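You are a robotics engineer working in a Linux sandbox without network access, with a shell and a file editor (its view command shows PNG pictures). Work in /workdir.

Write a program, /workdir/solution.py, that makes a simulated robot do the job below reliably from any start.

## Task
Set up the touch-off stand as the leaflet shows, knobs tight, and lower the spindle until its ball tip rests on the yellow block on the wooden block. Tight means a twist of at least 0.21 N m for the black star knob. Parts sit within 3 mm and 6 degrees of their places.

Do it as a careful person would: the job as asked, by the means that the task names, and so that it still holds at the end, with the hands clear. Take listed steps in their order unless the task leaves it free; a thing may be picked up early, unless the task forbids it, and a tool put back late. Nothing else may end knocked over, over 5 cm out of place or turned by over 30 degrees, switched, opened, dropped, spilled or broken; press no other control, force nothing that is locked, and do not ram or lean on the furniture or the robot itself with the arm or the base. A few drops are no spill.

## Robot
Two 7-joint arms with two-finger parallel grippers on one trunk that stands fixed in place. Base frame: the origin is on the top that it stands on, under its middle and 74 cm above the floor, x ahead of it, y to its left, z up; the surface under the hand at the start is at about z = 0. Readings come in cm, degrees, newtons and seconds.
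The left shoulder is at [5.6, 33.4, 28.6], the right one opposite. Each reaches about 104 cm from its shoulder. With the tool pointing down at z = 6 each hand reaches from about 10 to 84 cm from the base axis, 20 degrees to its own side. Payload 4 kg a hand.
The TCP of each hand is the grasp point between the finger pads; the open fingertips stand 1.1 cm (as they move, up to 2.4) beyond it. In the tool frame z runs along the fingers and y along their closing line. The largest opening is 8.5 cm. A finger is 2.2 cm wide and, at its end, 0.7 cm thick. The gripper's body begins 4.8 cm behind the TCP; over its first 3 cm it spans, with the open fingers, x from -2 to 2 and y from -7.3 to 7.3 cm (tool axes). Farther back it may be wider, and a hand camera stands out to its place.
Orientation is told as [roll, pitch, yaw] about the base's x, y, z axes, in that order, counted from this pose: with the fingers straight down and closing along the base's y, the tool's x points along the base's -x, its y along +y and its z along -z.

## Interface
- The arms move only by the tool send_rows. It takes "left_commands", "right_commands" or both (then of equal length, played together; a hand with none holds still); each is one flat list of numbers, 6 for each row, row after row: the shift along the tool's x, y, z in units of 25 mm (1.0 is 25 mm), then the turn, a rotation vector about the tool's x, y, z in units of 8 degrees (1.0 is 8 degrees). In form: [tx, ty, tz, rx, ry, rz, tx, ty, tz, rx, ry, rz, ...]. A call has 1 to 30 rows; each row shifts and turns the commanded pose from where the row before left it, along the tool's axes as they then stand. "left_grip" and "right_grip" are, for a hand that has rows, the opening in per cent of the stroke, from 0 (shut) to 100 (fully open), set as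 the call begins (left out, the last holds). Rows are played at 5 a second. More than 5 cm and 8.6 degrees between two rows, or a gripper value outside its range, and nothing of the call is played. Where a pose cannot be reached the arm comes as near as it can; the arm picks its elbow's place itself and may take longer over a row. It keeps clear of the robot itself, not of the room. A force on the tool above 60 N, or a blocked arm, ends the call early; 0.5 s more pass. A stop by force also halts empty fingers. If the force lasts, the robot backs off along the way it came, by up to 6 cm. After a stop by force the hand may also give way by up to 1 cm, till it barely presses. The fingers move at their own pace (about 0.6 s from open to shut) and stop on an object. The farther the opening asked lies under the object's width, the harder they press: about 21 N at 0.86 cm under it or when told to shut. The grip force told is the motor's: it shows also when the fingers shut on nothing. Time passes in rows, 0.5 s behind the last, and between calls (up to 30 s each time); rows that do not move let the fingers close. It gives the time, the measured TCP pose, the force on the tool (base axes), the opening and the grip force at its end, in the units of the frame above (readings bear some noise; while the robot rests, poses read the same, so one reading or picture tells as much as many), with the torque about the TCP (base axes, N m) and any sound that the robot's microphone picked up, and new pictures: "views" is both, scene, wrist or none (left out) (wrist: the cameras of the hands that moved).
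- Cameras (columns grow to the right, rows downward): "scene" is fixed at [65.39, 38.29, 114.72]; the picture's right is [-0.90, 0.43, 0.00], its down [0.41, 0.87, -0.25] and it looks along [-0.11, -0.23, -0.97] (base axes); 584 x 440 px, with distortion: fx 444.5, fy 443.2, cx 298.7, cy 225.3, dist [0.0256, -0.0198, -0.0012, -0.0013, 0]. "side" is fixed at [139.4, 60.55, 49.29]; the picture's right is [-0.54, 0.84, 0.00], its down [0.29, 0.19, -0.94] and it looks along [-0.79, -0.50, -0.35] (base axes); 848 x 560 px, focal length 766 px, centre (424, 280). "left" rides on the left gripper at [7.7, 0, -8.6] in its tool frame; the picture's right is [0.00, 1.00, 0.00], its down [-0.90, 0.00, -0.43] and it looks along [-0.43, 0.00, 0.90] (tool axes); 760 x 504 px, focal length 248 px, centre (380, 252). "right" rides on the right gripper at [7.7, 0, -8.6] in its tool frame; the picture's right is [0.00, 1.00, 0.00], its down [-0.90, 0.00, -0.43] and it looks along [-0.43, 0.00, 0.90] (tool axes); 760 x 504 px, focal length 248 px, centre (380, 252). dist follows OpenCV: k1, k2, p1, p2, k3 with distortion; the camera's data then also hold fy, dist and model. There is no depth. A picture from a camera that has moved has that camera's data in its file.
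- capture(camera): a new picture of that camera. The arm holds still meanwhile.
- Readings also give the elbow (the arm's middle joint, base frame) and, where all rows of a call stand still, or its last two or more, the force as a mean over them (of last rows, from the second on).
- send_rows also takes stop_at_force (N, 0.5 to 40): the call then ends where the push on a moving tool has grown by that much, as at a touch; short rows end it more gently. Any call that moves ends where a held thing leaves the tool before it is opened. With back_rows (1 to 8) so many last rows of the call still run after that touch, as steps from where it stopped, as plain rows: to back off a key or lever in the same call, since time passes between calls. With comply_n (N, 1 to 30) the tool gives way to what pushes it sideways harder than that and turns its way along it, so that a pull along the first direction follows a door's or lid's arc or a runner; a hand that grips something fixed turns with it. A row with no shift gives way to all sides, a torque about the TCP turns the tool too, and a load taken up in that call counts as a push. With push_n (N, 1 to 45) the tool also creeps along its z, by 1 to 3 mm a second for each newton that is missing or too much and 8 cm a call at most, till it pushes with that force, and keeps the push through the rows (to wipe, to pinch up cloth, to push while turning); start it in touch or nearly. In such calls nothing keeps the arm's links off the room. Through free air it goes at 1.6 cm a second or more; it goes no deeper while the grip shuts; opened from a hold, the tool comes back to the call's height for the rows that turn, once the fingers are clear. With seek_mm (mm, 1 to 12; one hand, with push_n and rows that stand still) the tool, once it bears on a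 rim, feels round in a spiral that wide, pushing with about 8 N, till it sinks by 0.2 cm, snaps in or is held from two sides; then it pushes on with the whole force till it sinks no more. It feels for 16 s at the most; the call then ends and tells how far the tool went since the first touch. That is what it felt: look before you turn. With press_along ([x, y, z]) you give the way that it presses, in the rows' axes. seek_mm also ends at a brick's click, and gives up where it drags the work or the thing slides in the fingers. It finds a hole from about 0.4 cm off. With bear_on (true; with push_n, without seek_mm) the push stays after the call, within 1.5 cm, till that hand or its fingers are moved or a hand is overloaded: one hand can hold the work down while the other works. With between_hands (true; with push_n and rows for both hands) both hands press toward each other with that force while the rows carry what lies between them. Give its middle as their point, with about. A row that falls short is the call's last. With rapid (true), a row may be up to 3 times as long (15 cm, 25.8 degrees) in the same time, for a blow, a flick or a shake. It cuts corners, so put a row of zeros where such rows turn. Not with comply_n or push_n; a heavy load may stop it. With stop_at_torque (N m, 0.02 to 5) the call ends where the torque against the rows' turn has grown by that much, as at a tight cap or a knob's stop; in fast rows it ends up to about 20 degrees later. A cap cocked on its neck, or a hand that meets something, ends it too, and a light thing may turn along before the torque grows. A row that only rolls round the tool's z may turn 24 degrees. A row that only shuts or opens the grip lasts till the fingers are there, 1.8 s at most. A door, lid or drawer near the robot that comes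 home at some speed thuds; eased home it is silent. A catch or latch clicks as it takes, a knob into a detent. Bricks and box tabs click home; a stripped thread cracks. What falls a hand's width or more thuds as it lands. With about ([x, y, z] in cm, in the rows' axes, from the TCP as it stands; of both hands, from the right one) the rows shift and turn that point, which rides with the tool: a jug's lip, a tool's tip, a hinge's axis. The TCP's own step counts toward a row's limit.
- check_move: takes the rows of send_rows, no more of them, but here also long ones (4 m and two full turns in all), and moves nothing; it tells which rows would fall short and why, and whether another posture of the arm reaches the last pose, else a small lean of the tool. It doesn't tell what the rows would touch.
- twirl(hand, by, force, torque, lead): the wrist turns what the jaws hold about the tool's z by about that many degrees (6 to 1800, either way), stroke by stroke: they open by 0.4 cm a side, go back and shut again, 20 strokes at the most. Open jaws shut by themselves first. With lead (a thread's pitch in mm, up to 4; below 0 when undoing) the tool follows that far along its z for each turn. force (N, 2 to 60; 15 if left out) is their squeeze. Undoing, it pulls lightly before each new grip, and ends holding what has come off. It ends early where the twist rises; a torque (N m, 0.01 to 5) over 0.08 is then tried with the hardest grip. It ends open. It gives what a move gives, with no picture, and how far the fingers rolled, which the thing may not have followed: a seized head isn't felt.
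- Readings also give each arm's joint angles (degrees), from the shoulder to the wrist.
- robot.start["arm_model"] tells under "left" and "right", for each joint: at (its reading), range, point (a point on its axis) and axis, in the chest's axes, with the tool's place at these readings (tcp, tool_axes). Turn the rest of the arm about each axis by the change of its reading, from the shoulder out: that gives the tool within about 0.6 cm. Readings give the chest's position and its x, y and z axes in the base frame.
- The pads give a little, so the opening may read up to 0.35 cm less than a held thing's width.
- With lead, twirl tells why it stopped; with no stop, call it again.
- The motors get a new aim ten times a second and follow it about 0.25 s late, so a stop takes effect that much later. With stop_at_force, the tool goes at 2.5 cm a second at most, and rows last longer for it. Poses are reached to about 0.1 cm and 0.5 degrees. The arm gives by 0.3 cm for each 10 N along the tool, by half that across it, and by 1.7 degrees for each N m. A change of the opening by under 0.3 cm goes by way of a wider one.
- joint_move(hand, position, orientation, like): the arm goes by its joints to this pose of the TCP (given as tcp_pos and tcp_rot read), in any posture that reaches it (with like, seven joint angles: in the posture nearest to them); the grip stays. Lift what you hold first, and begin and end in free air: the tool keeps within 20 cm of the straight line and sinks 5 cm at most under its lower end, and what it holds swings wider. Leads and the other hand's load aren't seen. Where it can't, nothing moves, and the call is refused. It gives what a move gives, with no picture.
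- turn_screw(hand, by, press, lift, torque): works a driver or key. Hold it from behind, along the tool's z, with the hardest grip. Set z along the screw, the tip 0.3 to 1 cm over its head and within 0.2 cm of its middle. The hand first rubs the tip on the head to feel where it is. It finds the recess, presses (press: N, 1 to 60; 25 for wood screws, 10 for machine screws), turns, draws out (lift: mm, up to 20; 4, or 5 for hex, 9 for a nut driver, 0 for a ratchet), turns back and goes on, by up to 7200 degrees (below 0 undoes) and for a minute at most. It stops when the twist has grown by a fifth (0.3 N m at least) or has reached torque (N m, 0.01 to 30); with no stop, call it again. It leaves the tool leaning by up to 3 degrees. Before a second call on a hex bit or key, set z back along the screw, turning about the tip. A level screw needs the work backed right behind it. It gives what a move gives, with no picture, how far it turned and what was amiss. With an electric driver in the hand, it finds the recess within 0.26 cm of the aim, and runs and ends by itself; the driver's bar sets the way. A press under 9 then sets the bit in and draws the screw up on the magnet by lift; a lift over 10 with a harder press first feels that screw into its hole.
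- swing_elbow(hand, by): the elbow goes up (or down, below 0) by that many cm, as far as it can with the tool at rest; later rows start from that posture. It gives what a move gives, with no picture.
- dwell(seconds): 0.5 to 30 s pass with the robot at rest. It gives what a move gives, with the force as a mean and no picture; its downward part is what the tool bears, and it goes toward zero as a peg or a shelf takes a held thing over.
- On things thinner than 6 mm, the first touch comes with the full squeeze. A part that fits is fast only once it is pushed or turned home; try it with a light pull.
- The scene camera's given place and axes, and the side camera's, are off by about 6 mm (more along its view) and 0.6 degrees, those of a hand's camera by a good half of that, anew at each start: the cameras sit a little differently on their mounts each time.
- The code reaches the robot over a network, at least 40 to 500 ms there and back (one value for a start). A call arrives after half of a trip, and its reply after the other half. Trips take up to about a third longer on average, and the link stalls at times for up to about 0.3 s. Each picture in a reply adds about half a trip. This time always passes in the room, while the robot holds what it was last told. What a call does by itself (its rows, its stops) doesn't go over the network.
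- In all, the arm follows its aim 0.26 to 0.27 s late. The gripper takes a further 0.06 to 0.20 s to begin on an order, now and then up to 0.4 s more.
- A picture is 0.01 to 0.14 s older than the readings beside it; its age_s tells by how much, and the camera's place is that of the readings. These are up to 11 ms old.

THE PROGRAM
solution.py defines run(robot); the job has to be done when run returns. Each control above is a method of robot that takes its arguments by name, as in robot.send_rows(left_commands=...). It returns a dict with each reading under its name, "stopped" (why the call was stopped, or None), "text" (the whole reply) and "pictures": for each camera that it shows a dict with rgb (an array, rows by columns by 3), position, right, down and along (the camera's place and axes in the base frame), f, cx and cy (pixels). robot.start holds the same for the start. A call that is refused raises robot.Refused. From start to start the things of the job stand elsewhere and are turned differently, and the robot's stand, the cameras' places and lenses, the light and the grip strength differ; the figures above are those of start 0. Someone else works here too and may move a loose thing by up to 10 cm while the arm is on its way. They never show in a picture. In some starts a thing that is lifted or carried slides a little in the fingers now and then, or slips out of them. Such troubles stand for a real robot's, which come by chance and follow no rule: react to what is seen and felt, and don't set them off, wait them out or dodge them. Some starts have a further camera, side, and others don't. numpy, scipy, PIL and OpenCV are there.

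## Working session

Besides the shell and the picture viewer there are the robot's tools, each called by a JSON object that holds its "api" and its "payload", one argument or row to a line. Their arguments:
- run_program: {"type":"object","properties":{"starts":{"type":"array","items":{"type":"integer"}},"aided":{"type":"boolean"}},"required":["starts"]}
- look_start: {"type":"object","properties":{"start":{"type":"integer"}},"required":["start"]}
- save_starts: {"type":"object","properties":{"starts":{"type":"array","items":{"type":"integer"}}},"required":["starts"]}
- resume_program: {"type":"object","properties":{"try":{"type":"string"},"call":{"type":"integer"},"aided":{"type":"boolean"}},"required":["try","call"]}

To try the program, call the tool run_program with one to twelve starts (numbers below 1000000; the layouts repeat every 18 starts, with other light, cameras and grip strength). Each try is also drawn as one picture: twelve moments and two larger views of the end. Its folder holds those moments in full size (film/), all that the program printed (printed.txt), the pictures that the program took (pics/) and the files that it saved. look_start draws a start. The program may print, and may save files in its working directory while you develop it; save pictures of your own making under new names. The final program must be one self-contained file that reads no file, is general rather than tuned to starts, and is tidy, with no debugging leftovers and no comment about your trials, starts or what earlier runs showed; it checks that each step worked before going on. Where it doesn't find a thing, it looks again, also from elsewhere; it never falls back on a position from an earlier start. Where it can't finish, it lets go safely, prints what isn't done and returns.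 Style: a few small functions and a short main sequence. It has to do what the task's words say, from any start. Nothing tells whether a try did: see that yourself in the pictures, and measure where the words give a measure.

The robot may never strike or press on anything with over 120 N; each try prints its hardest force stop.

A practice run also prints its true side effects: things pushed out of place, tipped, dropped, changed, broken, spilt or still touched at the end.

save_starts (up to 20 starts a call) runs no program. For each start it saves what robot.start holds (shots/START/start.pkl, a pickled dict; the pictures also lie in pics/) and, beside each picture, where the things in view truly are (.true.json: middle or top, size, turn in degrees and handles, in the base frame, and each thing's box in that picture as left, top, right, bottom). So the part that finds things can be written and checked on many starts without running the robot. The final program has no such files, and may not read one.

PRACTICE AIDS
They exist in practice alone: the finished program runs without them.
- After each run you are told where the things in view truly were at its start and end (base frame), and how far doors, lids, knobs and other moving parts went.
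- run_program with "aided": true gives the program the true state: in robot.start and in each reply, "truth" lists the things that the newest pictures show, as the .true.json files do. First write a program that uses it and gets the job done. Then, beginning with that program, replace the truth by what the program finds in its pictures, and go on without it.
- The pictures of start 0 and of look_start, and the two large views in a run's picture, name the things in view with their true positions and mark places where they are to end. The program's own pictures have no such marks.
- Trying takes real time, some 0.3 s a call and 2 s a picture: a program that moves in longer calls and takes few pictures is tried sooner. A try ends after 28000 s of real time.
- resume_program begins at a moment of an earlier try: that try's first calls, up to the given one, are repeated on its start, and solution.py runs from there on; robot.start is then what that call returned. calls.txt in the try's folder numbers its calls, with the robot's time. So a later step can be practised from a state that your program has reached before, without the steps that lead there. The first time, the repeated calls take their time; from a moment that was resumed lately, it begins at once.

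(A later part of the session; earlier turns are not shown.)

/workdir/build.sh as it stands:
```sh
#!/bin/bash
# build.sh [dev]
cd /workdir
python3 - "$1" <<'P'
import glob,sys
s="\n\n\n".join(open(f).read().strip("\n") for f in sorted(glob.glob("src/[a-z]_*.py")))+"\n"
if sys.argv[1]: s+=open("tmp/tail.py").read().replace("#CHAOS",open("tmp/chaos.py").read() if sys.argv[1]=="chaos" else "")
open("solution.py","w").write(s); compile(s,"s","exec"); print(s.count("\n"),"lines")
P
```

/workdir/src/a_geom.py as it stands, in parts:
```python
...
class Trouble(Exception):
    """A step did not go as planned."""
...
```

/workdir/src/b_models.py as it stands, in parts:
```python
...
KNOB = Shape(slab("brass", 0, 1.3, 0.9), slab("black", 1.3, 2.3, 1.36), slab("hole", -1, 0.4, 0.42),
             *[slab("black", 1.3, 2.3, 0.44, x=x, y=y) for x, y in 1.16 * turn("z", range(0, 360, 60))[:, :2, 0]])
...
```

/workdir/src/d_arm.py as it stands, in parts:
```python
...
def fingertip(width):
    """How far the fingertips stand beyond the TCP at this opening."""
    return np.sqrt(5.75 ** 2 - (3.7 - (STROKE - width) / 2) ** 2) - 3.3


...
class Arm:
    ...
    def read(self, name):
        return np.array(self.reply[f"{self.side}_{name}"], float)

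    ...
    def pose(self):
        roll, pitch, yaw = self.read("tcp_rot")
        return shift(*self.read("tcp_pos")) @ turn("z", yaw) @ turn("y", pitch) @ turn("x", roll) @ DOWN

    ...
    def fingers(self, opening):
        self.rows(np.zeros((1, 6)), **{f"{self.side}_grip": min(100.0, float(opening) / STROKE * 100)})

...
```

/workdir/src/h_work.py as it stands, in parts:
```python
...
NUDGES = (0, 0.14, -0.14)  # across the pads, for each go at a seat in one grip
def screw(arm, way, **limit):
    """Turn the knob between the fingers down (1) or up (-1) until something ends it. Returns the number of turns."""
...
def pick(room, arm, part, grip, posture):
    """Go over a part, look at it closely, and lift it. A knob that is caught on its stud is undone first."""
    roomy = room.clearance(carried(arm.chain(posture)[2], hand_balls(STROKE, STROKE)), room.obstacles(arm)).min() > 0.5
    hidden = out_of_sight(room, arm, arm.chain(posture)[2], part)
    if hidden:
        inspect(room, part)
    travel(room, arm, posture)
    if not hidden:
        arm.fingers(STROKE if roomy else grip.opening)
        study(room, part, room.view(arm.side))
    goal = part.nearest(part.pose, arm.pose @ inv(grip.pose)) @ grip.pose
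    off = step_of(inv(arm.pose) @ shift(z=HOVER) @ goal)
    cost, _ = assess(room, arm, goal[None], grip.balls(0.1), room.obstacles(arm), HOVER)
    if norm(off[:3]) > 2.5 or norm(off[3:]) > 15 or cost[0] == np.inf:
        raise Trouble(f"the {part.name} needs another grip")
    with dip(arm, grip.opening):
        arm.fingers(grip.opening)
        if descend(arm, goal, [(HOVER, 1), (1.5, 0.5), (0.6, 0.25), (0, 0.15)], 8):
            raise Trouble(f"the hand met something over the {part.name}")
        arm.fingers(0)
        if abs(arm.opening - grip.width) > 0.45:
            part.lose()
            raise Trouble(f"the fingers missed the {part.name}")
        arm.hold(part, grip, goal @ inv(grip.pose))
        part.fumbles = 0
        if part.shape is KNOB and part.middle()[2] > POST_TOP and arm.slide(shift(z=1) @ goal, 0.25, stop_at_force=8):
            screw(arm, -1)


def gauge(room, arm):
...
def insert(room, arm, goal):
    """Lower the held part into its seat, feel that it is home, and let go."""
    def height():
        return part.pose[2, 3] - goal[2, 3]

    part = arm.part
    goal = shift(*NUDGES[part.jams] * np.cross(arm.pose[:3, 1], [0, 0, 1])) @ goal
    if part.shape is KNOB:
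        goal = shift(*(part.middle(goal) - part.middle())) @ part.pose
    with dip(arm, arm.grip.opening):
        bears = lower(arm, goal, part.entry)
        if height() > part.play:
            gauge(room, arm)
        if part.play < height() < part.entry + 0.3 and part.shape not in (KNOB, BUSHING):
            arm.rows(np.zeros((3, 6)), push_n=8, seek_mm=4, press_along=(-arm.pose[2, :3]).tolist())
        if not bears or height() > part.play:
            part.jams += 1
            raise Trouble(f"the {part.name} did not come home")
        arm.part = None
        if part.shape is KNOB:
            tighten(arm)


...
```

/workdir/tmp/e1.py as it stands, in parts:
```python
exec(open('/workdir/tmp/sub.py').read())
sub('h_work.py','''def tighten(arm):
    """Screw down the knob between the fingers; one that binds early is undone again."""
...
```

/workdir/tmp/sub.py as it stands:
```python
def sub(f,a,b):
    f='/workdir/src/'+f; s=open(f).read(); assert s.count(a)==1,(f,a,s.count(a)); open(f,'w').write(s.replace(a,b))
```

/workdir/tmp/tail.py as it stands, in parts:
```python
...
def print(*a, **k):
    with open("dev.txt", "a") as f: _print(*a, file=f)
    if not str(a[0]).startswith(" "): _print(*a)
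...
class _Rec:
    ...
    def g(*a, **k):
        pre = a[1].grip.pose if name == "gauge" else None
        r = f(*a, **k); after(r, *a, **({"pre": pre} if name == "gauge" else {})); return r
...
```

```bash
cd /workdir; cut -c1-250 runs/022_start170/dev.txt | sed -n '/stock/,+1p;/installed bridge/,/installed bushing/p'; cat tmp/t57.py
```

```text
  [20 t44/134] stock [[-10.0, -44.0, 0.0], [124.0, 44.0, 0.0]] [('wood', [68.1, -22.9, 2.0]), ('yell', [22.1, -18.5, 1.2]), ('brid', [37.7, -15.2, 0.8]), ('firs', [83.8, -4.3, 1.1]), ('seco', None), ('bush', [92.5, -6.6, 1.5]), ('spin', [62.1, 6.0, 1
  [20 t44/134]     wooden block 
  [80 t199/322] == installed bridge True cpu 39
  [84 t207/333] recognise first knob merit 0.86 shown 1.00 moved [-0.15  0.09 -0.  ] tilt 0
  [84 t207/335] study first knob [83.62 -4.21  1.15] 
  [91 t223/351] picked first knob left tilt 30 width 3.01 off [ 0.1  -0.   -0.15  0.    0.3  -0.  ]
  [94 t232/362] gauge 0.66 0.65 0.68 0.71 0.60 slid [-0.  0.  0.] ry 0.0 
      stop 98 send_rows stopped in row 6 (left hand): the force on the tool changed by as much [26.57, -13.98, 3.04] [0.8, 0.5, 0.3] [0.02, 0.03, -0.02] []
  [98 t240/372] lowered True off [ 0.    0.12 -0.   -0.17  0.2   0.1 ] tool tilt 30
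  [100 t245/375] laid down
  [103 t249/381] recognise first knob merit 0.74 shown 1.00 moved [-0.08 -0.02  0.  ] tilt 0
  [103 t249/382] study first knob [ 25.95 -14.14   1.15] 
  [110 t264/393] picked first knob left tilt 0 width 3.15 off [ 0.    0.    0.01 -0.    0.15  0.  ]
  [112 t267/399] gauge 0.48 0.67 0.59 0.67 0.68 slid [-0. -0. -0.] ry 0.0 
      stop 116 send_rows stopped in row 10 (left hand): the force on the tool changed by as muc [51.22, -9.47, 17.14] [1.1, -0.7, 0.3] [0.01, 0.06, 0.04] []
  [116 t276/409] lowered True off [-0.03  0.01 -0.01 -0.1  -0.   -0.1 ] tool tilt 0
      twirl 118 810.0 6 None [51.2, -9.5, 16.91] [29.3, 54.2, -37.3, 54.8, 30.6, 79.6, 150.7] []
      twirl 119 730.0 5 None [51.17, -9.51, 16.75] [27.7, 54.8, -40.9, 55.7, 33.3, 79.4, 159.3] []
      twirl 120 578.0 6 the twist at the wrist rose to the torque asked for [51.19, -9.53, 16.63] [42.0, 49.5, -3.8, 56.0, 3.8, 74.9, -2.7] []
  [122 t469/621] == installed first knob True cpu 49
the second knob is hard to find
  [213 t714/942] recognise second knob merit -0.10 shown 1.00 moved [0. 0. 0.] tilt 90
the second knob is not where it seemed to be
  [233 t752/1002] found second knob [67.03  7.16  1.44] tilt 90 
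  [237 t769/1024] recognise second knob merit 0.62 shown 0.94 moved [0.14 0.14 0.  ] tilt 90
  [237 t769/1024] study second knob [67.17  7.3   1.44] 
  [240 t784/1044] recognise second knob merit 0.65 shown 0.70 moved [-0.13 -0.05  0.  ] tilt 90
  [240 t784/1044] study second knob [67.04  7.25  1.44] 
the second knob needs another grip
  [244 t800/1067] recognise second knob merit 0.62 shown 0.93 moved [-0.01 -0.12  0.  ] tilt 90
  [244 t800/1067] study second knob [67.03  7.13  1.44] 
  [248 t821/1096] recognise spindle merit 0.79 shown 1.00 moved [-0.03  0.04  0.  ] tilt 90
  [248 t821/1096] study spindle [62.07  6.03  1.82] 
  [255 t837/1111] picked spindle left tilt 0 width 3.58 off [ 0.03 -0.    0.    0.    0.2  -0.  ]
  [255 t837/1111] make_reachable done
  [258 t841/1118] gauge 0.71 0.72 0.73 0.76 0.70 slid [0. 0. 0.] ry 0.0 
      stop 262 send_rows stopped in row 7 (left hand): the force on the tool changed by as much [25.98, -14.04, 3.29] [0.0, -0.2, -2.2] [0.03, 0.01, 0.01] []
  [262 t849/1127] lowered True off [-0.04  0.02 -0.01  0.3   0.3   0.1 ] tool tilt 0
  [264 t854/1131] laid down
  [268 t863/1146] recognise second knob merit 0.76 shown 0.86 moved [ 0.15 -0.1   0.  ] tilt 90
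  [268 t863/1146] study second knob [67.14  7.16  1.44] 
  [275 t878/1160] picked second knob left tilt 15 width 1.77 off [-0.02  0.   -0.04  0.    0.    0.  ]
  [277 t881/1167] gauge 0.46 0.08 0.41 -0.02 0.41 slid [ 0.  0. -0.] ry 1.4 
      stop 281 send_rows stopped in row 7 (left hand): the force on the tool changed by as much [26.85, 5.58, 2.71] [-0.8, -1.0, 1.4] [0.04, 0.02, 0.01] []
  [281 t890/1181] lowered True off [ 0.06 -0.02 -0.05 -0.16 -0.    0.18] tool tilt 11
  [283 t895/1185] laid down
  [287 t907/1203] recognise second knob merit 0.77 shown 1.00 moved [-0.19 -0.01  0.15] tilt 64
  [287 t907/1203] study second knob [25.84  6.98  1.37] 
  [294 t922/1216] picked second knob right tilt 26 width 3.23 off [ 0.06  0.   -0.01  0.    0.17  0.  ]
  [297 t929/1227] gauge 0.59 0.67 0.68 0.67 0.74 slid [-0.  0.  0.] ry -0.0 
      stop 301 send_rows stopped in row 7 (right hand): the force on the tool changed by as muc [23.94, 12.99, 3.13] [0.1, -0.4, -0.1] [-0.01, 0.02, 0.05] []
  [301 t937/1236] lowered True off [ 0.05 -0.02  0.03 -0.24  0.13 -0.02] tool tilt 38
  [303 t942/1240] laid down
  [306 t946/1245] recognise second knob merit 0.70 shown 1.00 moved [ 0.08 -0.02 -0.03] tilt 0
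  [306 t946/1245] study second knob [23.14 12.97  1.15] 
  [313 t961/1258] picked second knob right tilt 0 width 3.2 off [ 0.02  0.   -0.02  0.   -0.1   0.  ]
  [315 t965/1264] gauge 0.57 0.66 0.67 0.65 0.63 slid [0. 0. 0.] ry 0.0 
      stop 319 send_rows stopped in row 10 (right hand): the force on the tool changed by as mu [68.81, -9.57, 17.19] [0.2, -0.6, 0.3] [0.0, -0.07, -0.02] []
  [319 t974/1273] lowered True off [ 0.08  0.    0.01  0.1  -0.1   0.  ] tool tilt 0
      twirl 321 970.0 6 None [68.79, -9.54, 16.83] [28.1, 58.8, 27.8, 38.6, -24.1, 86.1, -156.4] []
      twirl 322 720.0 5 None [68.76, -9.51, 16.69] [28.6, 57.8, 26.4, 40.8, -22.1, 83.7, -156.8] []
      twirl 323 450.0 5 the twist at the wrist rose to the torque asked for [68.78, -9.52, 16.55] [21.3, 57.4, 2.2, 39.4, -1.4, 82.6, -28.1] []
  [325 t1159/1456] == installed second knob True cpu 206
  [328 t1164/1462] recognise bushing merit 0.84 shown 1.00 moved [-0.4  -0.07 -0.  ] tilt 0
  [328 t1164/1462] study bushing [92.26 -6.56  1.55] 
the bushing needs another grip
  [331 t1168/1467] recognise bushing merit 0.87 shown 1.00 moved [0.01 0.03 0.  ] tilt 0
  [331 t1168/1467] study bushing [92.27 -6.53  1.55] 
  [338 t1183/1482] picked bushing right tilt 37 width 5.0 off [-0.14  0.    0.07  0.   -0.    0.  ]
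  [341 t1188/1490] gauge 0.73 0.74 0.74 0.74 0.74 slid [0. 0. 0.] ry -0.0 
      stop 345 send_rows stopped in row 11 (right hand): the force on the tool changed by as mu [59.4, -9.29, 15.74] [-1.3, 0.2, 0.7] [-0.01, -0.04, -0.02] []
  [345 t1196/1502] lowered True off [ 0.01 -0.04  0.62  0.08 -0.   -0.09] tool tilt 38
  [348 t1201/1507] seated? bushing True 0.62 [ 0.01  0.06 -0.06 -0.   -0.36 -0.26] 
  [348 t1201/1507] == installed bushing True cpu 209
exec(open('/workdir/tmp/dev.py').read())
def pics(name,ks,n=2,scale=1):
    g=Log(name); ims=[]
    for k in ks:
        (c,p),=g.reply(k)['pictures'].items(); im=cv2.resize(np.ascontiguousarray(p['rgb']),(int(760*scale),int(504*scale)),interpolation=cv2.INTER_AREA); cv2.putText(im,f'{name[-3:]} {k}',(8,24),0,.7,(255,0,0),2); ims.append(im)
    return ims
if __name__=='__main__':
    ims=[]
    for a in sys.argv[2:]:
        name,ks=a.split(':'); ims+=pics(name,[int(k) for k in ks.split(',')],scale=1 if sys.argv[1]=='2' else .7)
    montage(ims,int(sys.argv[1]))
```

```bash
cd /workdir; python3 - <<'E'
import pickle,numpy as np
L=pickle.load(open('runs/022_start169/log.pkl','rb'))
for i in range(80,93):
    n,k,r=L[i]
    if isinstance(r,str): print(i,n,r); continue
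    print(i,n,{a:(np.round(b,1).tolist() if a in('like','position') else b) for a,b in k.items() if 'commands' not in a and a!='orientation'},r.get('left_tcp_pos'),r.get('left_tcp_rot'),r.get('left_joint angles'),r.get('left_contact_force'),r.get('stopped'))
    if i in (89,90): print(r['text'][:900])
E
```

```text
80 joint_move {'hand': 'left', 'position': [89.1, 5.9, 10.5], 'like': [10.1, 76.1, 0.0, 20.4, -27.9, 56.3, 49.8]} [89.06, 5.91, 10.53] [0.0, 37.4, 130.0] [9.6, 76.3, -3.1, 20.1, -24.5, 56.3, 49.2] [-0.5, -0.1, -0.5] None
81 send_rows {'left_grip': 100.0} [89.06, 5.9, 10.57] [0.0, 37.4, 130.0] [9.6, 76.3, -3.1, 20.2, -24.5, 56.2, 49.2] [-0.2, -0.7, 0.1] None
82 capture {'camera': 'left'} None None None None None
83 send_rows {'left_grip': 84.23529411764706} [89.17, 5.96, 10.54] [0.0, 37.4, 130.0] [9.6, 76.5, -3.1, 19.5, -24.4, 56.6, 49.1] [0.2, 0.4, 1.1] None
84 send_rows {'stop_at_force': 8} [88.87, 5.9, 10.56] [0.0, 37.4, 130.1] [9.5, 75.5, -3.3, 21.9, -24.5, 55.2, 49.6] [-0.1, -0.4, 0.3] None
85 send_rows {'stop_at_force': 8} [89.06, 6.05, 4.03] [0.1, 37.8, 130.1] [9.0, 80.1, -5.1, 23.7, -25.3, 49.5, 53.4] [-0.5, -0.4, -0.2] None
86 send_rows {'stop_at_force': 8} [89.0, 5.86, 3.18] [0.1, 37.3, 129.6] [9.2, 81.4, -4.9, 21.9, -25.1, 50.4, 53.3] [-0.1, -0.8, 0.4] None
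87 send_rows {'stop_at_force': 8} [89.0, 5.95, 2.48] [0.1, 37.3, 130.1] [9.2, 81.6, -4.9, 22.8, -25.1, 49.2, 53.4] [1.0, -0.6, -0.6] None
88 send_rows {'left_grip': 0.0} [89.01, 6.01, 2.43] [0.1, 37.8, 130.2] [8.9, 81.2, -5.4, 24.2, -25.5, 48.0, 54.2] [-0.8, 1.3, -0.6] None
89 send_rows {'stop_at_force': 15} [88.44, 5.98, 8.46] [1.2, 36.4, 130.9] [9.4, 77.0, -4.1, 21.9, -23.8, 55.1, 49.4] [0.3, 0.3, -3.9] None
clock: 235.8
left_tcp_pos: [88.44, 5.98, 8.46]
left_tcp_rot: [1.2, 36.4, 130.9]
left_contact_force: [0.3, 0.3, -3.9]
left_moment: [0.1, 0.07, 0.0]
left_grip_width: 5.42
left_gripper_force: 33.3
left_joint angles: [9.4, 77.0, -4.1, 21.9, -23.8, 55.1, 49.4]
left_elbow: [46.35, 26.9, 38.02]
right_tcp_pos: [34.37, -26.97, 64.66]
right_tcp_rot: [-25.4, 9.4, 121.0]
right_contact_force: [0.0, 0.5, 0.8]
right_moment: [0.02, -0.03, -0.01]
right_grip_width: 8.51
right_gripper_force: 0.1
right_joint angles: [11.5, -9.9, 0.0, 55.0, -0.3, 108.0, -68.5]
right_elbow: [-1.13, -35.03, 70.13]
left joints allow a turn about the tool's z of: [130.0, -230.0]
chest position: [0.02, 0.0, 28.58]
chest axes: [[1.0, 0.0, -0.0001], [0.0, 1.0, 0.0], [0.0001, 0.0, 1.0]]
90 joint_move {'hand': 'left', 'position': [89.1, 5.3, 35.4], 'like': [12.1, 54.0, -2.6, 31.9, -19.2, 49.0, 25.2]} [88.79, 5.92, 13.77] [5.8, 36.2, 144.8] [10.9, 71.5, -2.0, 24.8, -21.8, 54.3, 34.2] [1.2, 0.8, 2.0] stopped (left hand): the arm was blocked; the commanded pose is now the measured one
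clock: 237.8
left_tcp_pos: [88.79, 5.92, 13.77]
left_tcp_rot: [5.8, 36.2, 144.8]
left_contact_force: [1.2, 0.8, 2.0]
left_moment: [0.18, 0.32, -0.07]
left_grip_width: 5.42
left_gripper_force: 34.1
left_joint angles: [10.9, 71.5, -2.0, 24.8, -21.8, 54.3, 34.2]
left_elbow: [45.51, 26.06, 41.56]
right_tcp_pos: [34.35, -26.97, 64.67]
right_tcp_rot: [-25.4, 9.4, 121.0]
right_contact_force: [-0.4, -0.6, 0.3]
right_moment: [-0.02, -0.03, -0.04]
right_grip_width: 8.51
right_gripper_force: 0.1
right_joint angles: [11.5, -9.9, 0.0, 55.0, -0.3, 108.0, -68.5]
right_elbow: [-1.13, -35.03, 70.13]
chest position: [0.01, 0.0, 28.58]
chest axes: [[1.0, 0.0001, 0.0002], [-0.0001, 1.0, 0.0], [-0.0002, 0.0, 1.0]]
stops so far: 1
stopped (left hand): the arm was blocked; the commanded pose is now the measured one
91 joint_move {'hand': 'left', 'position': [47.5, 9.5, 22.2], 'like': [46.3, 14.7, 0.0, 121.2, 61.0, 30.5, -96.9]} [47.44, 9.48, 22.22] [-0.1, 37.6, -179.7] [46.8, 14.8, 0.8, 120.9, 60.0, 30.6, -96.0] [1.0, 0.2, -4.4] None
92 capture {'camera': 'left'} None None None None None
```

View /workdir/runs/022_start162/film.png

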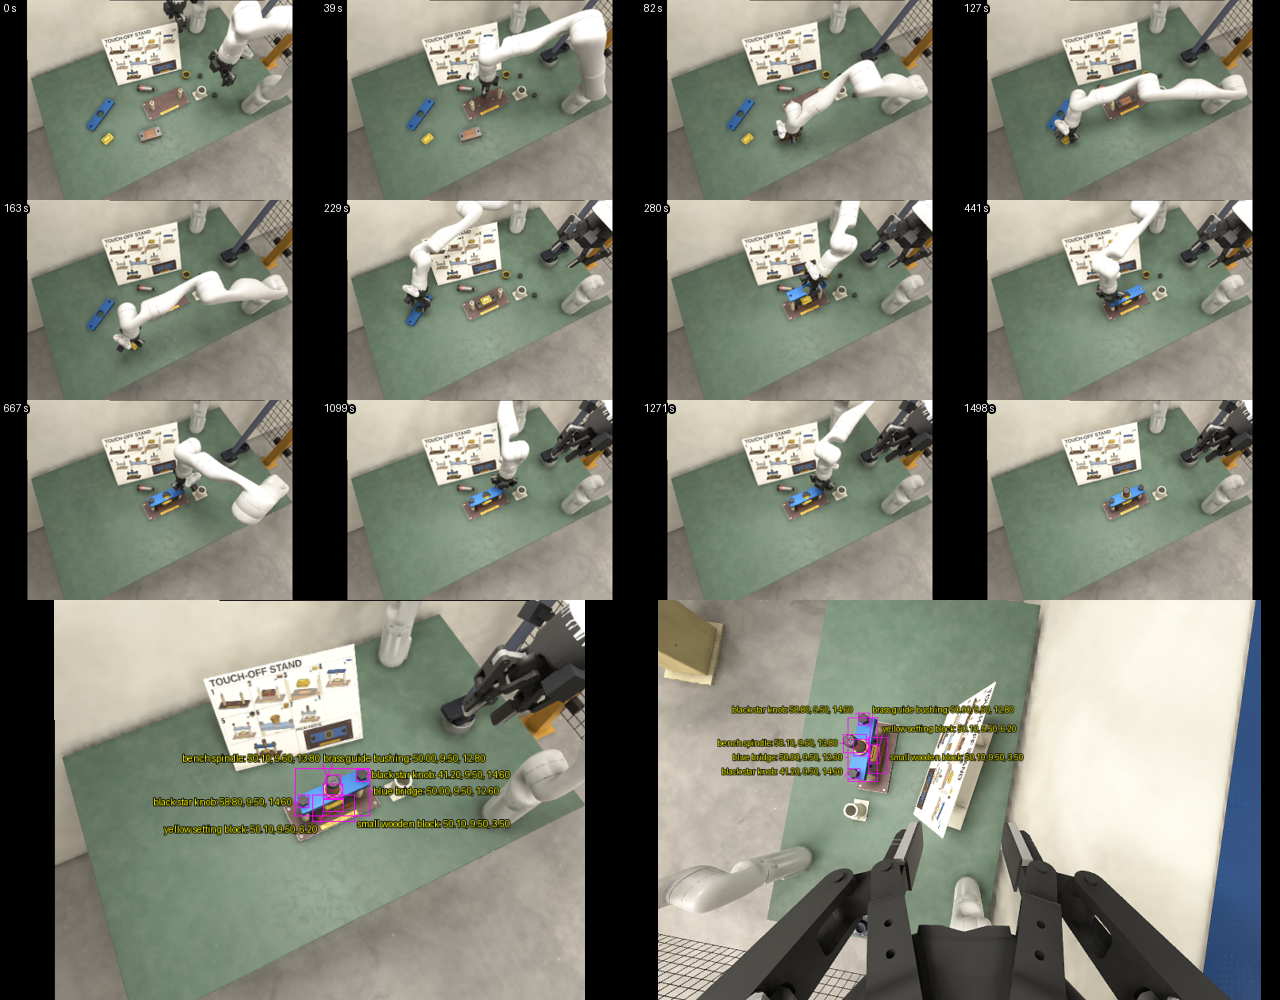

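```bash
cd /workdir; export OMP_NUM_THREADS=1 OPENBLAS_NUM_THREADS=1; python3 - <<'E'
import sys; sys.path.insert(0,'tmp')
from sub import sub
sub('h_work.py','''            screw(arm, -1)
''','''            screw(arm, -1)
            arm.fingers(0)
''')
sub('h_work.py','''            raise Trouble(f"the {part.name} did not come home")
''','''            raise Trouble(f"the {part.name} did not come home")
        if part.shape is KNOB and arm.pose[2, 3] - fingertip(arm.opening) > goal[2, 3] + KNOB.high[2] - 0.6:
            part.jams = len(NUDGES)
            raise Trouble(f"the {part.name} is held too near the fingertips to be turned tight")
''')
E
python3 - <<'E'
import glob,re,numpy as np,pickle
ft=lambda w: np.sqrt(5.75 ** 2 - (3.7 - (8.5 - w) / 2) ** 2) - 3.3
out=[]
for d in sorted(glob.glob('/workdir/runs/0*_start1??')):
    try: L=pickle.load(open(d+'/log.pkl','rb'))
    except Exception: continue
    for i,(n,k,r) in enumerate(L):
        if n=='send_rows' and k.get('push_n')==2 and not isinstance(r,str):
            h='left' if 'left_commands' in k else 'right'; p=L[i-1][2]
            if h+'_tcp_pos' not in p: p=L[i-2][2]
            j=i+1
            while L[j+1][0]=='twirl': j+=1
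            e=L[j][2]
            out.append((round(p[h+'_tcp_pos'][2]-ft(p[h+'_grip_width'])-14.15,2),round(e[h+'_tcp_pos'][2]-ft(p[h+'_grip_width'])-13.4,2),d[-3:],(e['stopped'] or '')[:14]))
out.sort(); print(len(out)); print(out[:3]); print(out[-30:]); print(np.histogram([o[0] for o in out],np.arange(.4,2.2,.1)))
E
```

```text
123
[(np.float64(-0.06), np.float64(0.08), '162', 'the twist at t'), (np.float64(0.51), np.float64(0.69), '166', 'the twist at t'), (np.float64(0.52), np.float64(0.59), '117', 'the twist at t')]
[(np.float64(0.79), np.float64(0.91), '160', 'the twist at t'), (np.float64(0.79), np.float64(0.92), '136', 'the twist at t'), (np.float64(0.79), np.float64(0.94), '158', 'the twist at t'), (np.float64(0.8), np.float64(0.74), '164', 'the twist at t'), (np.float64(0.8), np.float64(0.81), '171', 'the twist at t'), (np.float64(0.8), np.float64(0.88), '156', 'the twist at t'), (np.float64(0.8), np.float64(0.89), '120', 'the twist at t'), (np.float64(0.81), np.float64(1.05), '140', 'the twist at t'), (np.float64(0.81), np.float64(1.1), '145', 'the twist at t'), (np.float64(0.83), np.float64(0.9), '118', 'the twist at t'), (np.float64(0.85), np.float64(1.07), '124', 'the twist at t'), (np.float64(0.86), np.float64(1.13), '148', 'the twist at t'), (np.float64(0.86), np.float64(1.14), '167', 'the twist at t'), (np.float64(0.88), np.float64(1.19), '137', 'the twist at t'), (np.float64(0.89), np.float64(1.4), '140', 'the grip shut '), (np.float64(0.99), np.float64(0.82), '155', 'the twist at t'), (np.float64(1.08), np.float64(0.93), '119', 'the twist at t'), (np.float64(1.1), np.float64(1.03), '137', 'the twist at t'), (np.float64(1.34), np.float64(1.56), '165', 'the twist at t'), (np.float64(1.35), np.float64(1.43), '164', 'the twist at t'), (np.float64(1.36),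 np.float64(1.42), '128', 'the twist at t'), (np.float64(1.36), np.float64(1.48), '127', 'the twist at t'), (np.float64(1.36), np.float64(1.56), '146', 'the twist at t'), (np.float64(1.36), np.float64(1.67), '126', 'the twist at t'), (np.float64(1.38), np.float64(1.42), '163', 'the twist at t'), (np.float64(1.41), np.float64(1.68), '115', 'the twist at t'), (np.float64(1.47), np.float64(1.58), '145', 'the twist at t'), (np.float64(1.51), np.float64(1.61), '162', 'the twist at t'), (np.float64(1.83), np.float64(1.92), '150', 'the twist at t'), (np.float64(1.99), np.float64(2.43), '162', 'the grip shut ')]
(array([ 0, 19, 44, 32, 12,  1,  1,  1,  0,  7,  2,  1,  0,  0,  1,  1,  0]), array([0.4, 0.5, 0.6, 0.7, 0.8, 0.9, 1. , 1.1, 1.2, 1.3, 1.4, 1.5, 1.6,
       1.7, 1.8, 1.9, 2. , 2.1]))
```

```bash
cd /workdir; cut -c1-230 runs/019_start140/dev.txt | sed -n '/installed bridge/,/installed second/p'; python3 - <<'E'
import pickle,numpy as np
L=pickle.load(open('runs/019_start140/log.pkl','rb'))
for i,(n,k,r) in enumerate(L):
    if n=='twirl' and r['stopped'] and 'nothing' in r['stopped']: print(i,k,r['text'])
E
```

```text
  [103 t258/319] == installed bridge True cpu 24
  [107 t264/325] recognise first knob merit 0.81 shown 1.00 moved [0.01 0.14 0.  ] tilt 0
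  [107 t264/325] study first knob [13.8  -1.28  1.15] 
  [114 t281/337] picked first knob right tilt 0 width 3.13 off [0.02 0.   0.02 0.   0.1  0.  ]
  [117 t285/342] gauge 0.41 0.65 0.64 0.66 0.63 slid [ 0.  0. -0.] ry 0.0 
      stop 121 send_rows stopped in row 8 (right hand): the force on the tool changed by as muc [25.44, 3.84, 17.12] [-0.8, 1.1, 0.7] [-0.08, 0.04, 0.03] []
  [121 t295/350] lowered True off [ 0.05  0.03 -0.02  0.1   0.1  -0.  ] tool tilt 0
      twirl 123 990.0 6 None [25.5, 3.8, 16.87] [92.2, 27.1, 42.4, 105.8, -21.6, 55.0, -175.6] []
      twirl 124 720.0 5 None [25.46, 3.76, 16.72] [92.5, 27.9, 43.2, 105.3, -22.1, 55.9, -175.6] []
      twirl 125 424.0 5 the twist at the wrist rose to the torque asked for [25.52, 3.83, 16.61] [60.0, 23.9, -3.2, 104.5, 2.4, 51.6, -36.9] []
  [127 t482/504] == installed first knob True cpu 26
  [130 t491/516] recognise second knob merit 0.77 shown 1.00 moved [0.39 0.04 0.  ] tilt 0
  [130 t491/516] study second knob [ 25.39 -41.73   1.15] 
  [137 t508/528] picked second knob right tilt 15 width 3.14 off [ 0.15  0.   -0.04 -0.    0.3   0.  ]
  [139 t511/533] gauge 0.65 0.66 0.70 0.68 0.68 slid [-0.  0.  0.] ry -0.0 
      stop 143 send_rows stopped in row 7 (right hand): the force on the tool changed by as muc [53.38, -50.67, 2.98] [0.1, 0.1, 1.3] [0.0, 0.01, -0.01] []
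  [143 t521/540] lowered True off [ 0.04 -0.02  0.01  0.29  0.1  -0.08] tool tilt 15
  [145 t526/543] laid down
  [148 t530/547] recognise second knob merit 0.75 shown 1.00 moved [-0.04 -0.04 -0.01] tilt 0
  [148 t530/547] study second knob [ 53.01 -51.03   1.15] 
  [155 t547/557] picked second knob right tilt 0 width 3.18 off [ 0.02 -0.   -0.05  0.    0.3   0.  ]
      stop 156 joint_move stopped (right hand): the held thing left the tool; the commanded pose [31.32, -15.14, 24.32] [-0.2, 0.6, 0.6] [0.0, 0.01, 0.01] ['heard: thud']
the second knob left the fingers
  [193 t640/649] found second knob [ 29.9  -23.2    1.15] tilt 0 
  [197 t652/659] recognise second knob merit 0.46 shown 1.00 moved [-0.35 -0.07 -0.  ] tilt 0
the second knob is not where it seemed to be
  [202 t671/675] recognise second knob merit 0.79 shown 1.00 moved [ 0.03 -0.08  0.  ] tilt 65
  [202 t671/675] study second knob [ 38.77 -19.24   1.3 ] 
  [209 t687/685] picked second knob right tilt 10 width 3.19 off [-0.07  0.   -0.07  0.   -0.2   0.  ]
  [212 t692/691] gauge 0.51 0.67 0.62 0.66 0.59 slid [-0.  0.  0.] ry -0.0 
      stop 216 send_rows stopped in row 7 (right hand): the force on the tool changed by as muc [56.09, -48.24, 3.15] [-0.6, 0.0, 1.1] [-0.02, -0.02, 0.03] []
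  [216 t701/701] lowered True off [ 0.03 -0.09 -0.04  0.18 -0.1   0.08] tool tilt 10
  [218 t707/705] laid down
  [222 t722/718] recognise second knob merit 0.81 shown 1.00 moved [ 0.06  0.05 -0.01] tilt 65
  [222 t722/718] study second knob [ 56.15 -47.9    1.3 ] 
  [229 t739/730] picked second knob right tilt 65 width 3.19 off [ 0.15  0.   -0.01  0.   -0.4   0.  ]
      posture differs 231 [ 45.  -0.   0. 118.   0.  63.  60.] [34.1, -0.3, -10.4, 117.8, 0.1, 62.5, 60.2]
  [232 t746/740] gauge 0.35 0.55 0.53 0.61 0.52 slid [-0.    0.   -0.12] ry -0.1 
      stop 236 send_rows stopped in row 6 (right hand): the force on the tool changed by as muc [25.5, -13.76, 17.39] [0.5, 0.0, -0.2] [0.03, -0.01, 0.02] []
  [236 t756/749] lowered True off [ 0.1   0.01  0.34  0.1  -0.1   0.1 ] tool tilt 0
      twirl 238 220.0 2 the grip shut on nothing [25.54, -13.73, 17.15] [34.5, 7.5, -11.2, 127.7, 2.4, 44.9, 17.8] ['heard: thud']
the knob did not screw down
      posture differs 241 [ 44.  -1.   0. 118.   0.  63.  16.] [32.8, -1.0, -10.9, 117.9, -0.4, 62.7, 16.4]
  [243 t791/779] recognise second knob merit 0.44 shown 0.91 moved [-0.04 -3.33 -1.09] tilt 0
the second knob is not where it seemed to be
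  [248 t807/794] recognise second knob merit 0.84 shown 0.98 moved [0.15 0.16 0.  ] tilt 90
  [248 t807/794] study second knob [ 1.57 -7.66  1.44] 
  [255 t824/805] picked second knob left tilt 23 width 3.21 off [-0.02  0.    0.07  0.   -0.1   0.  ]
      stop 257 joint_move stopped (left hand): the held thing left the tool; the commanded pose  [55.6, 40.7, 12.02] [-0.4, 0.3, -0.9] [-0.07, -0.01, 0.03] ['heard: thud']
the second knob left the fingers
  [301 t949/920] found second knob [77.21 53.31  1.15] tilt 180 
  [305 t965/938] recognise second knob merit 0.63 shown 0.71 moved [ 0.   -0.07  0.  ] tilt 180
  [305 t965/938] study second knob [77.21 53.24  1.15] 
  [309 t978/950] recognise second knob merit 0.62 shown 0.70 moved [-0.03 -0.01  0.  ] tilt 180
  [309 t978/950] study second knob [77.18 53.23  1.15] 
  [316 t994/960] picked second knob left tilt 68 width 1.85 off [-0.    0.    0.01 -0.    0.4   0.  ]
  [316 t994/960] make_reachable done
  [319 t1003/969] gauge 0.43 0.54 0.52 0.56 0.59 slid [ 0.  0. -0.] ry 0.0 
      stop 323 send_rows stopped in row 6 (left hand): the force on the tool changed by as much [56.1, 39.9, 3.22] [-0.1, 0.9, 1.3] [-0.02, 0.03, 0.01] []
  [323 t1012/976] lowered True off [ 0.23  0.11 -0.06 -0.08  0.   -0.19] tool tilt 22
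  [325 t1017/978] laid down
  [329 t1027/987] recognise second knob merit 0.79 shown 1.00 moved [ 0.42  0.02 -0.23] tilt 90
  [329 t1027/987] study second knob [56.53 41.96  1.44] 
the second knob needs another grip
  [332 t1033/994] recognise second knob merit 0.79 shown 1.00 moved [-0. -0.  0.] tilt 90
  [332 t1033/994] study second knob [56.52 41.96  1.44] 
  [339 t1050/1006] picked second knob left tilt 45 width 3.18 off [-0.06  0.    0.02  0.   -0.1   0.  ]
  [341 t1060/1018] gauge 0.42 0.60 0.64 0.62 0.58 slid [-0.06  0.   -0.06] ry 6.8 
      stop 345 send_rows stopped in row 5 (left hand): the force on the tool changed by as much [56.36, 43.17, 2.97] [-0.9, -0.8, 0.9] [-0.01, -0.01, -0.01] []
  [345 t1070/1026] lowered True off [-0.01  0.04  0.24 -0.12 -0.07 -0.06] tool tilt 52
  [347 t1075/1029] laid down
  [351 t1081/1035] recognise second knob merit 0.72 shown 1.00 moved [-0.1  -0.17 -0.24] tilt 0
  [351 t1081/1035] study second knob [55.95 41.83  1.15] 
  [358 t1099/1046] picked second knob left tilt 0 width 3.19 off [ 0.01  0.   -0.09  0.   -0.1   0.  ]
  [361 t1105/1053] gauge 0.57 0.66 0.66 0.66 0.64 slid [0. 0. 0.] ry -0.0 
      stop 365 send_rows stopped in row 9 (left hand): the force on the tool changed by as much [25.47, -13.83, 17.31] [-2.7, -0.8, 1.0] [0.05, 0.03, -0.02] []
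  [365 t1115/1061] lowered True off [ 0.05  0.01  0.06  0.    0.1  -0.4 ] tool tilt 0
      twirl 367 1000.0 6 None [25.5, -13.79, 17.05] [35.2, 49.7, -62.9, 83.7, 44.6, 74.7, 163.3] []
      twirl 368 720.0 5 None [25.47, -13.84, 16.86] [35.6, 49.1, -62.1, 84.6, 45.0, 73.5, 162.5] []
      twirl 369 424.0 5 the twist at the wrist rose to the torque asked for [25.47, -13.8, 16.8] [55.2, 36.2, -21.4, 85.1, 15.7, 62.0, 18.6] []
  [371 t1302/1180] == installed second knob True cpu 128
238 {'hand': 'right', 'by': 1080, 'lead': 1.25, 'force': 20, 'torque': 0.3} clock: 781.7
left_tcp_pos: [34.35, 26.98, 64.7]
left_tcp_rot: [23.7, 13.1, -129.6]
left_contact_force: [-0.2, -0.1, 1.0]
left_mean force: [-0.06, -0.02, 0.14]
left_moment: [0.04, 0.0, 0.02]
left_grip_width: 8.51
left_gripper_force: 0.0
left_joint angles: [11.1, -9.9, -0.1, 54.8, -0.5, 108.2, -59.2]
left_elbow: [-1.14, 35.17, 69.91]
right_tcp_pos: [25.54, -13.73, 17.15]
right_tcp_rot: [0.3, 0.0, -114.9]
right_contact_force: [-0.1, -0.8, 0.4]
right_mean force: [0.08, -0.15, 0.12]
right_moment: [-0.01, -0.01, 0.01]
right_grip_width: 0.0
right_gripper_force: 23.3
right_joint angles: [34.5, 7.5, -11.2, 127.7, 2.4, 44.9, 17.8]
right_elbow: [10.6, -30.44, 70.42]
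chest position: [0.01, -0.0, 28.58]
chest axes: [[1.0, 0.0, 0.0], [0.0, 1.0, 0.0], [0.0, 0.0, 1.0]]
heard: thud
fingers rolled: 220.0
strokes: 2
stopped: the grip shut on nothing
```

```bash
cd /workdir; python3 - <<'E'
import glob,os,re,numpy as np
rows=[]
for d in sorted(glob.glob('/workdir/runs/0*_start1??')):
    f=d+'/dev.txt' if os.path.exists(d+'/dev.txt') else d+'/printed.txt'
    if not os.path.exists(f): continue
    ls=open(f).read().split('\n'); g=None
    n=lambda s:[float(x) for x in re.findall(r'-?\d+\.\d*',s)]
    for i,l in enumerate(ls):
        if 'gauge' in l: g=n(l.split('slid')[1])
        if 'lowered' in l:
            nxt=[x for x in ls[i+1:i+4] if 'twirl' in x]
            if nxt and ('twirl' in ls[i+1] or 'gauge' in ls[i+1]):
                v=n(l.split('off')[1]); t=[]
                for x in ls[i+1:i+8]:
                    if 'twirl' in x: t.append(x)
                    elif t: break
                tot=sum(float(x.split()[2]) for x in t)
                rows.append((round(v[2]+(g[2] if -0.25<g[2]<0 else 0),2),v[2],g[2],round(np.hypot(v[0],v[1]),2),int(tot),os.path.basename(d),'torque' in t[-1]))
rows.sort(); print(len(rows)); 
for r in rows[:5]+rows[-16:]: print(r)
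print(np.histogram([r[4] for r in rows],np.arange(1900,2500,50)))
print([r for r in rows if r[4]<2000 or r[4]>2250])
E
```

```text
151
(-0.36, -0.36, 0.13, np.float64(0.04), -29, '012_start109', False)
(-0.35, -0.3, -0.05, np.float64(0.11), 540, '012_start109', False)
(-0.33, -0.33, 0.0, np.float64(0.2), -19, '012_start109', False)
(-0.32, -0.32, 0.0, np.float64(0.42), -20, '012_start109', False)
(-0.23, -0.23, -0.56, np.float64(0.06), 2221, '022_start162', True)
(0.05, 0.05, 0.0, np.float64(0.05), 2152, '022_start171', True)
(0.06, 0.06, 0.0, np.float64(0.05), 2144, '019_start140', True)
(0.06, 0.06, 0.0, np.float64(0.07), 2151, '018_start129', True)
(0.06, 0.06, 0.0, np.float64(0.09), 2151, '019_start146', True)
(0.06, 0.06, 0.04, np.float64(0.06), 2153, '021_start158', True)
(0.06, 0.14, -0.08, np.float64(0.03), 2148, '019_start147', True)
(0.09, 0.1, -0.01, np.float64(0.09), 2391, '021_start158', True)
(0.1, 0.1, 0.0, np.float64(0.11), 2121, '022_start162', True)
(0.11, 0.11, 0.06, np.float64(0.05), 2139, '021_start156', True)
(0.12, 0.17, -0.05, np.float64(0.04), 2135, '019_start145', True)
(0.14, 0.14, -0.0, np.float64(0.07), 2142, '012_start108', True)
(0.18, 0.18, 0.0, np.float64(0.03), 2140, '017_start120', True)
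(0.18, 0.18, 0.0, np.float64(0.1), 2318, '012_start107', True)
(0.22, 0.34, -0.12, np.float64(0.1), 220, '019_start140', False)
(0.24, 0.24, -0.0, np.float64(0.05), 2145, '017_start117', True)
(0.31, 0.31, -0.0, np.float64(0.1), 2144, '022_start165', True)
(array([  0,   0,   0,   0, 114,  26,   1,   0,   1,   2,   0]), array([1900, 1950, 2000, 2050, 2100, 2150, 2200, 2250, 2300, 2350, 2400,
       2450]))
[(-0.36, -0.36, 0.13, np.float64(0.04), -29, '012_start109', False), (-0.35, -0.3, -0.05, np.float64(0.11), 540, '012_start109', False), (-0.33, -0.33, 0.0, np.float64(0.2), -19, '012_start109', False), (-0.32, -0.32, 0.0, np.float64(0.42), -20, '012_start109', False), (0.01, 0.01, 0.0, np.float64(0.01), 190, '012_start100', False), (0.01, 0.01, 0.0, np.float64(0.05), 130, '012_start109', False), (0.04, 0.17, -0.13, np.float64(0.03), 2374, '021_start148', True), (0.09, 0.1, -0.01, np.float64(0.09), 2391, '021_start158', True), (0.18, 0.18, 0.0, np.float64(0.1), 2318, '012_start107', True), (0.22, 0.34, -0.12, np.float64(0.1), 220, '019_start140', False)]
```

```bash
cd /workdir; export OMP_NUM_THREADS=1 OPENBLAS_NUM_THREADS=1; (python3 tmp/mock.py 0 8 > tmp/m0.txt 2>&1 & python3 tmp/mock.py 2 13 > tmp/m1.txt 2>&1; wait); cat tmp/m0.txt tmp/m1.txt; ./build.sh dev
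```

```text
start 0
    lay_down
The stand is set up and the spindle rests on the block.
  clock 715 hops 33 pics 27 cpu 11
start 8
    make_reachable
    lay_down
    lay_down
    lay_down
The stand is set up and the spindle rests on the block.
  clock 801 hops 43 pics 32 cpu 38
start 2
The stand is set up and the spindle rests on the block.
  clock 683 hops 31 pics 25 cpu 10
start 13
The stand is set up and the spindle rests on the block.
  clock 687 hops 35 pics 25 cpu 11
1559 lines
```

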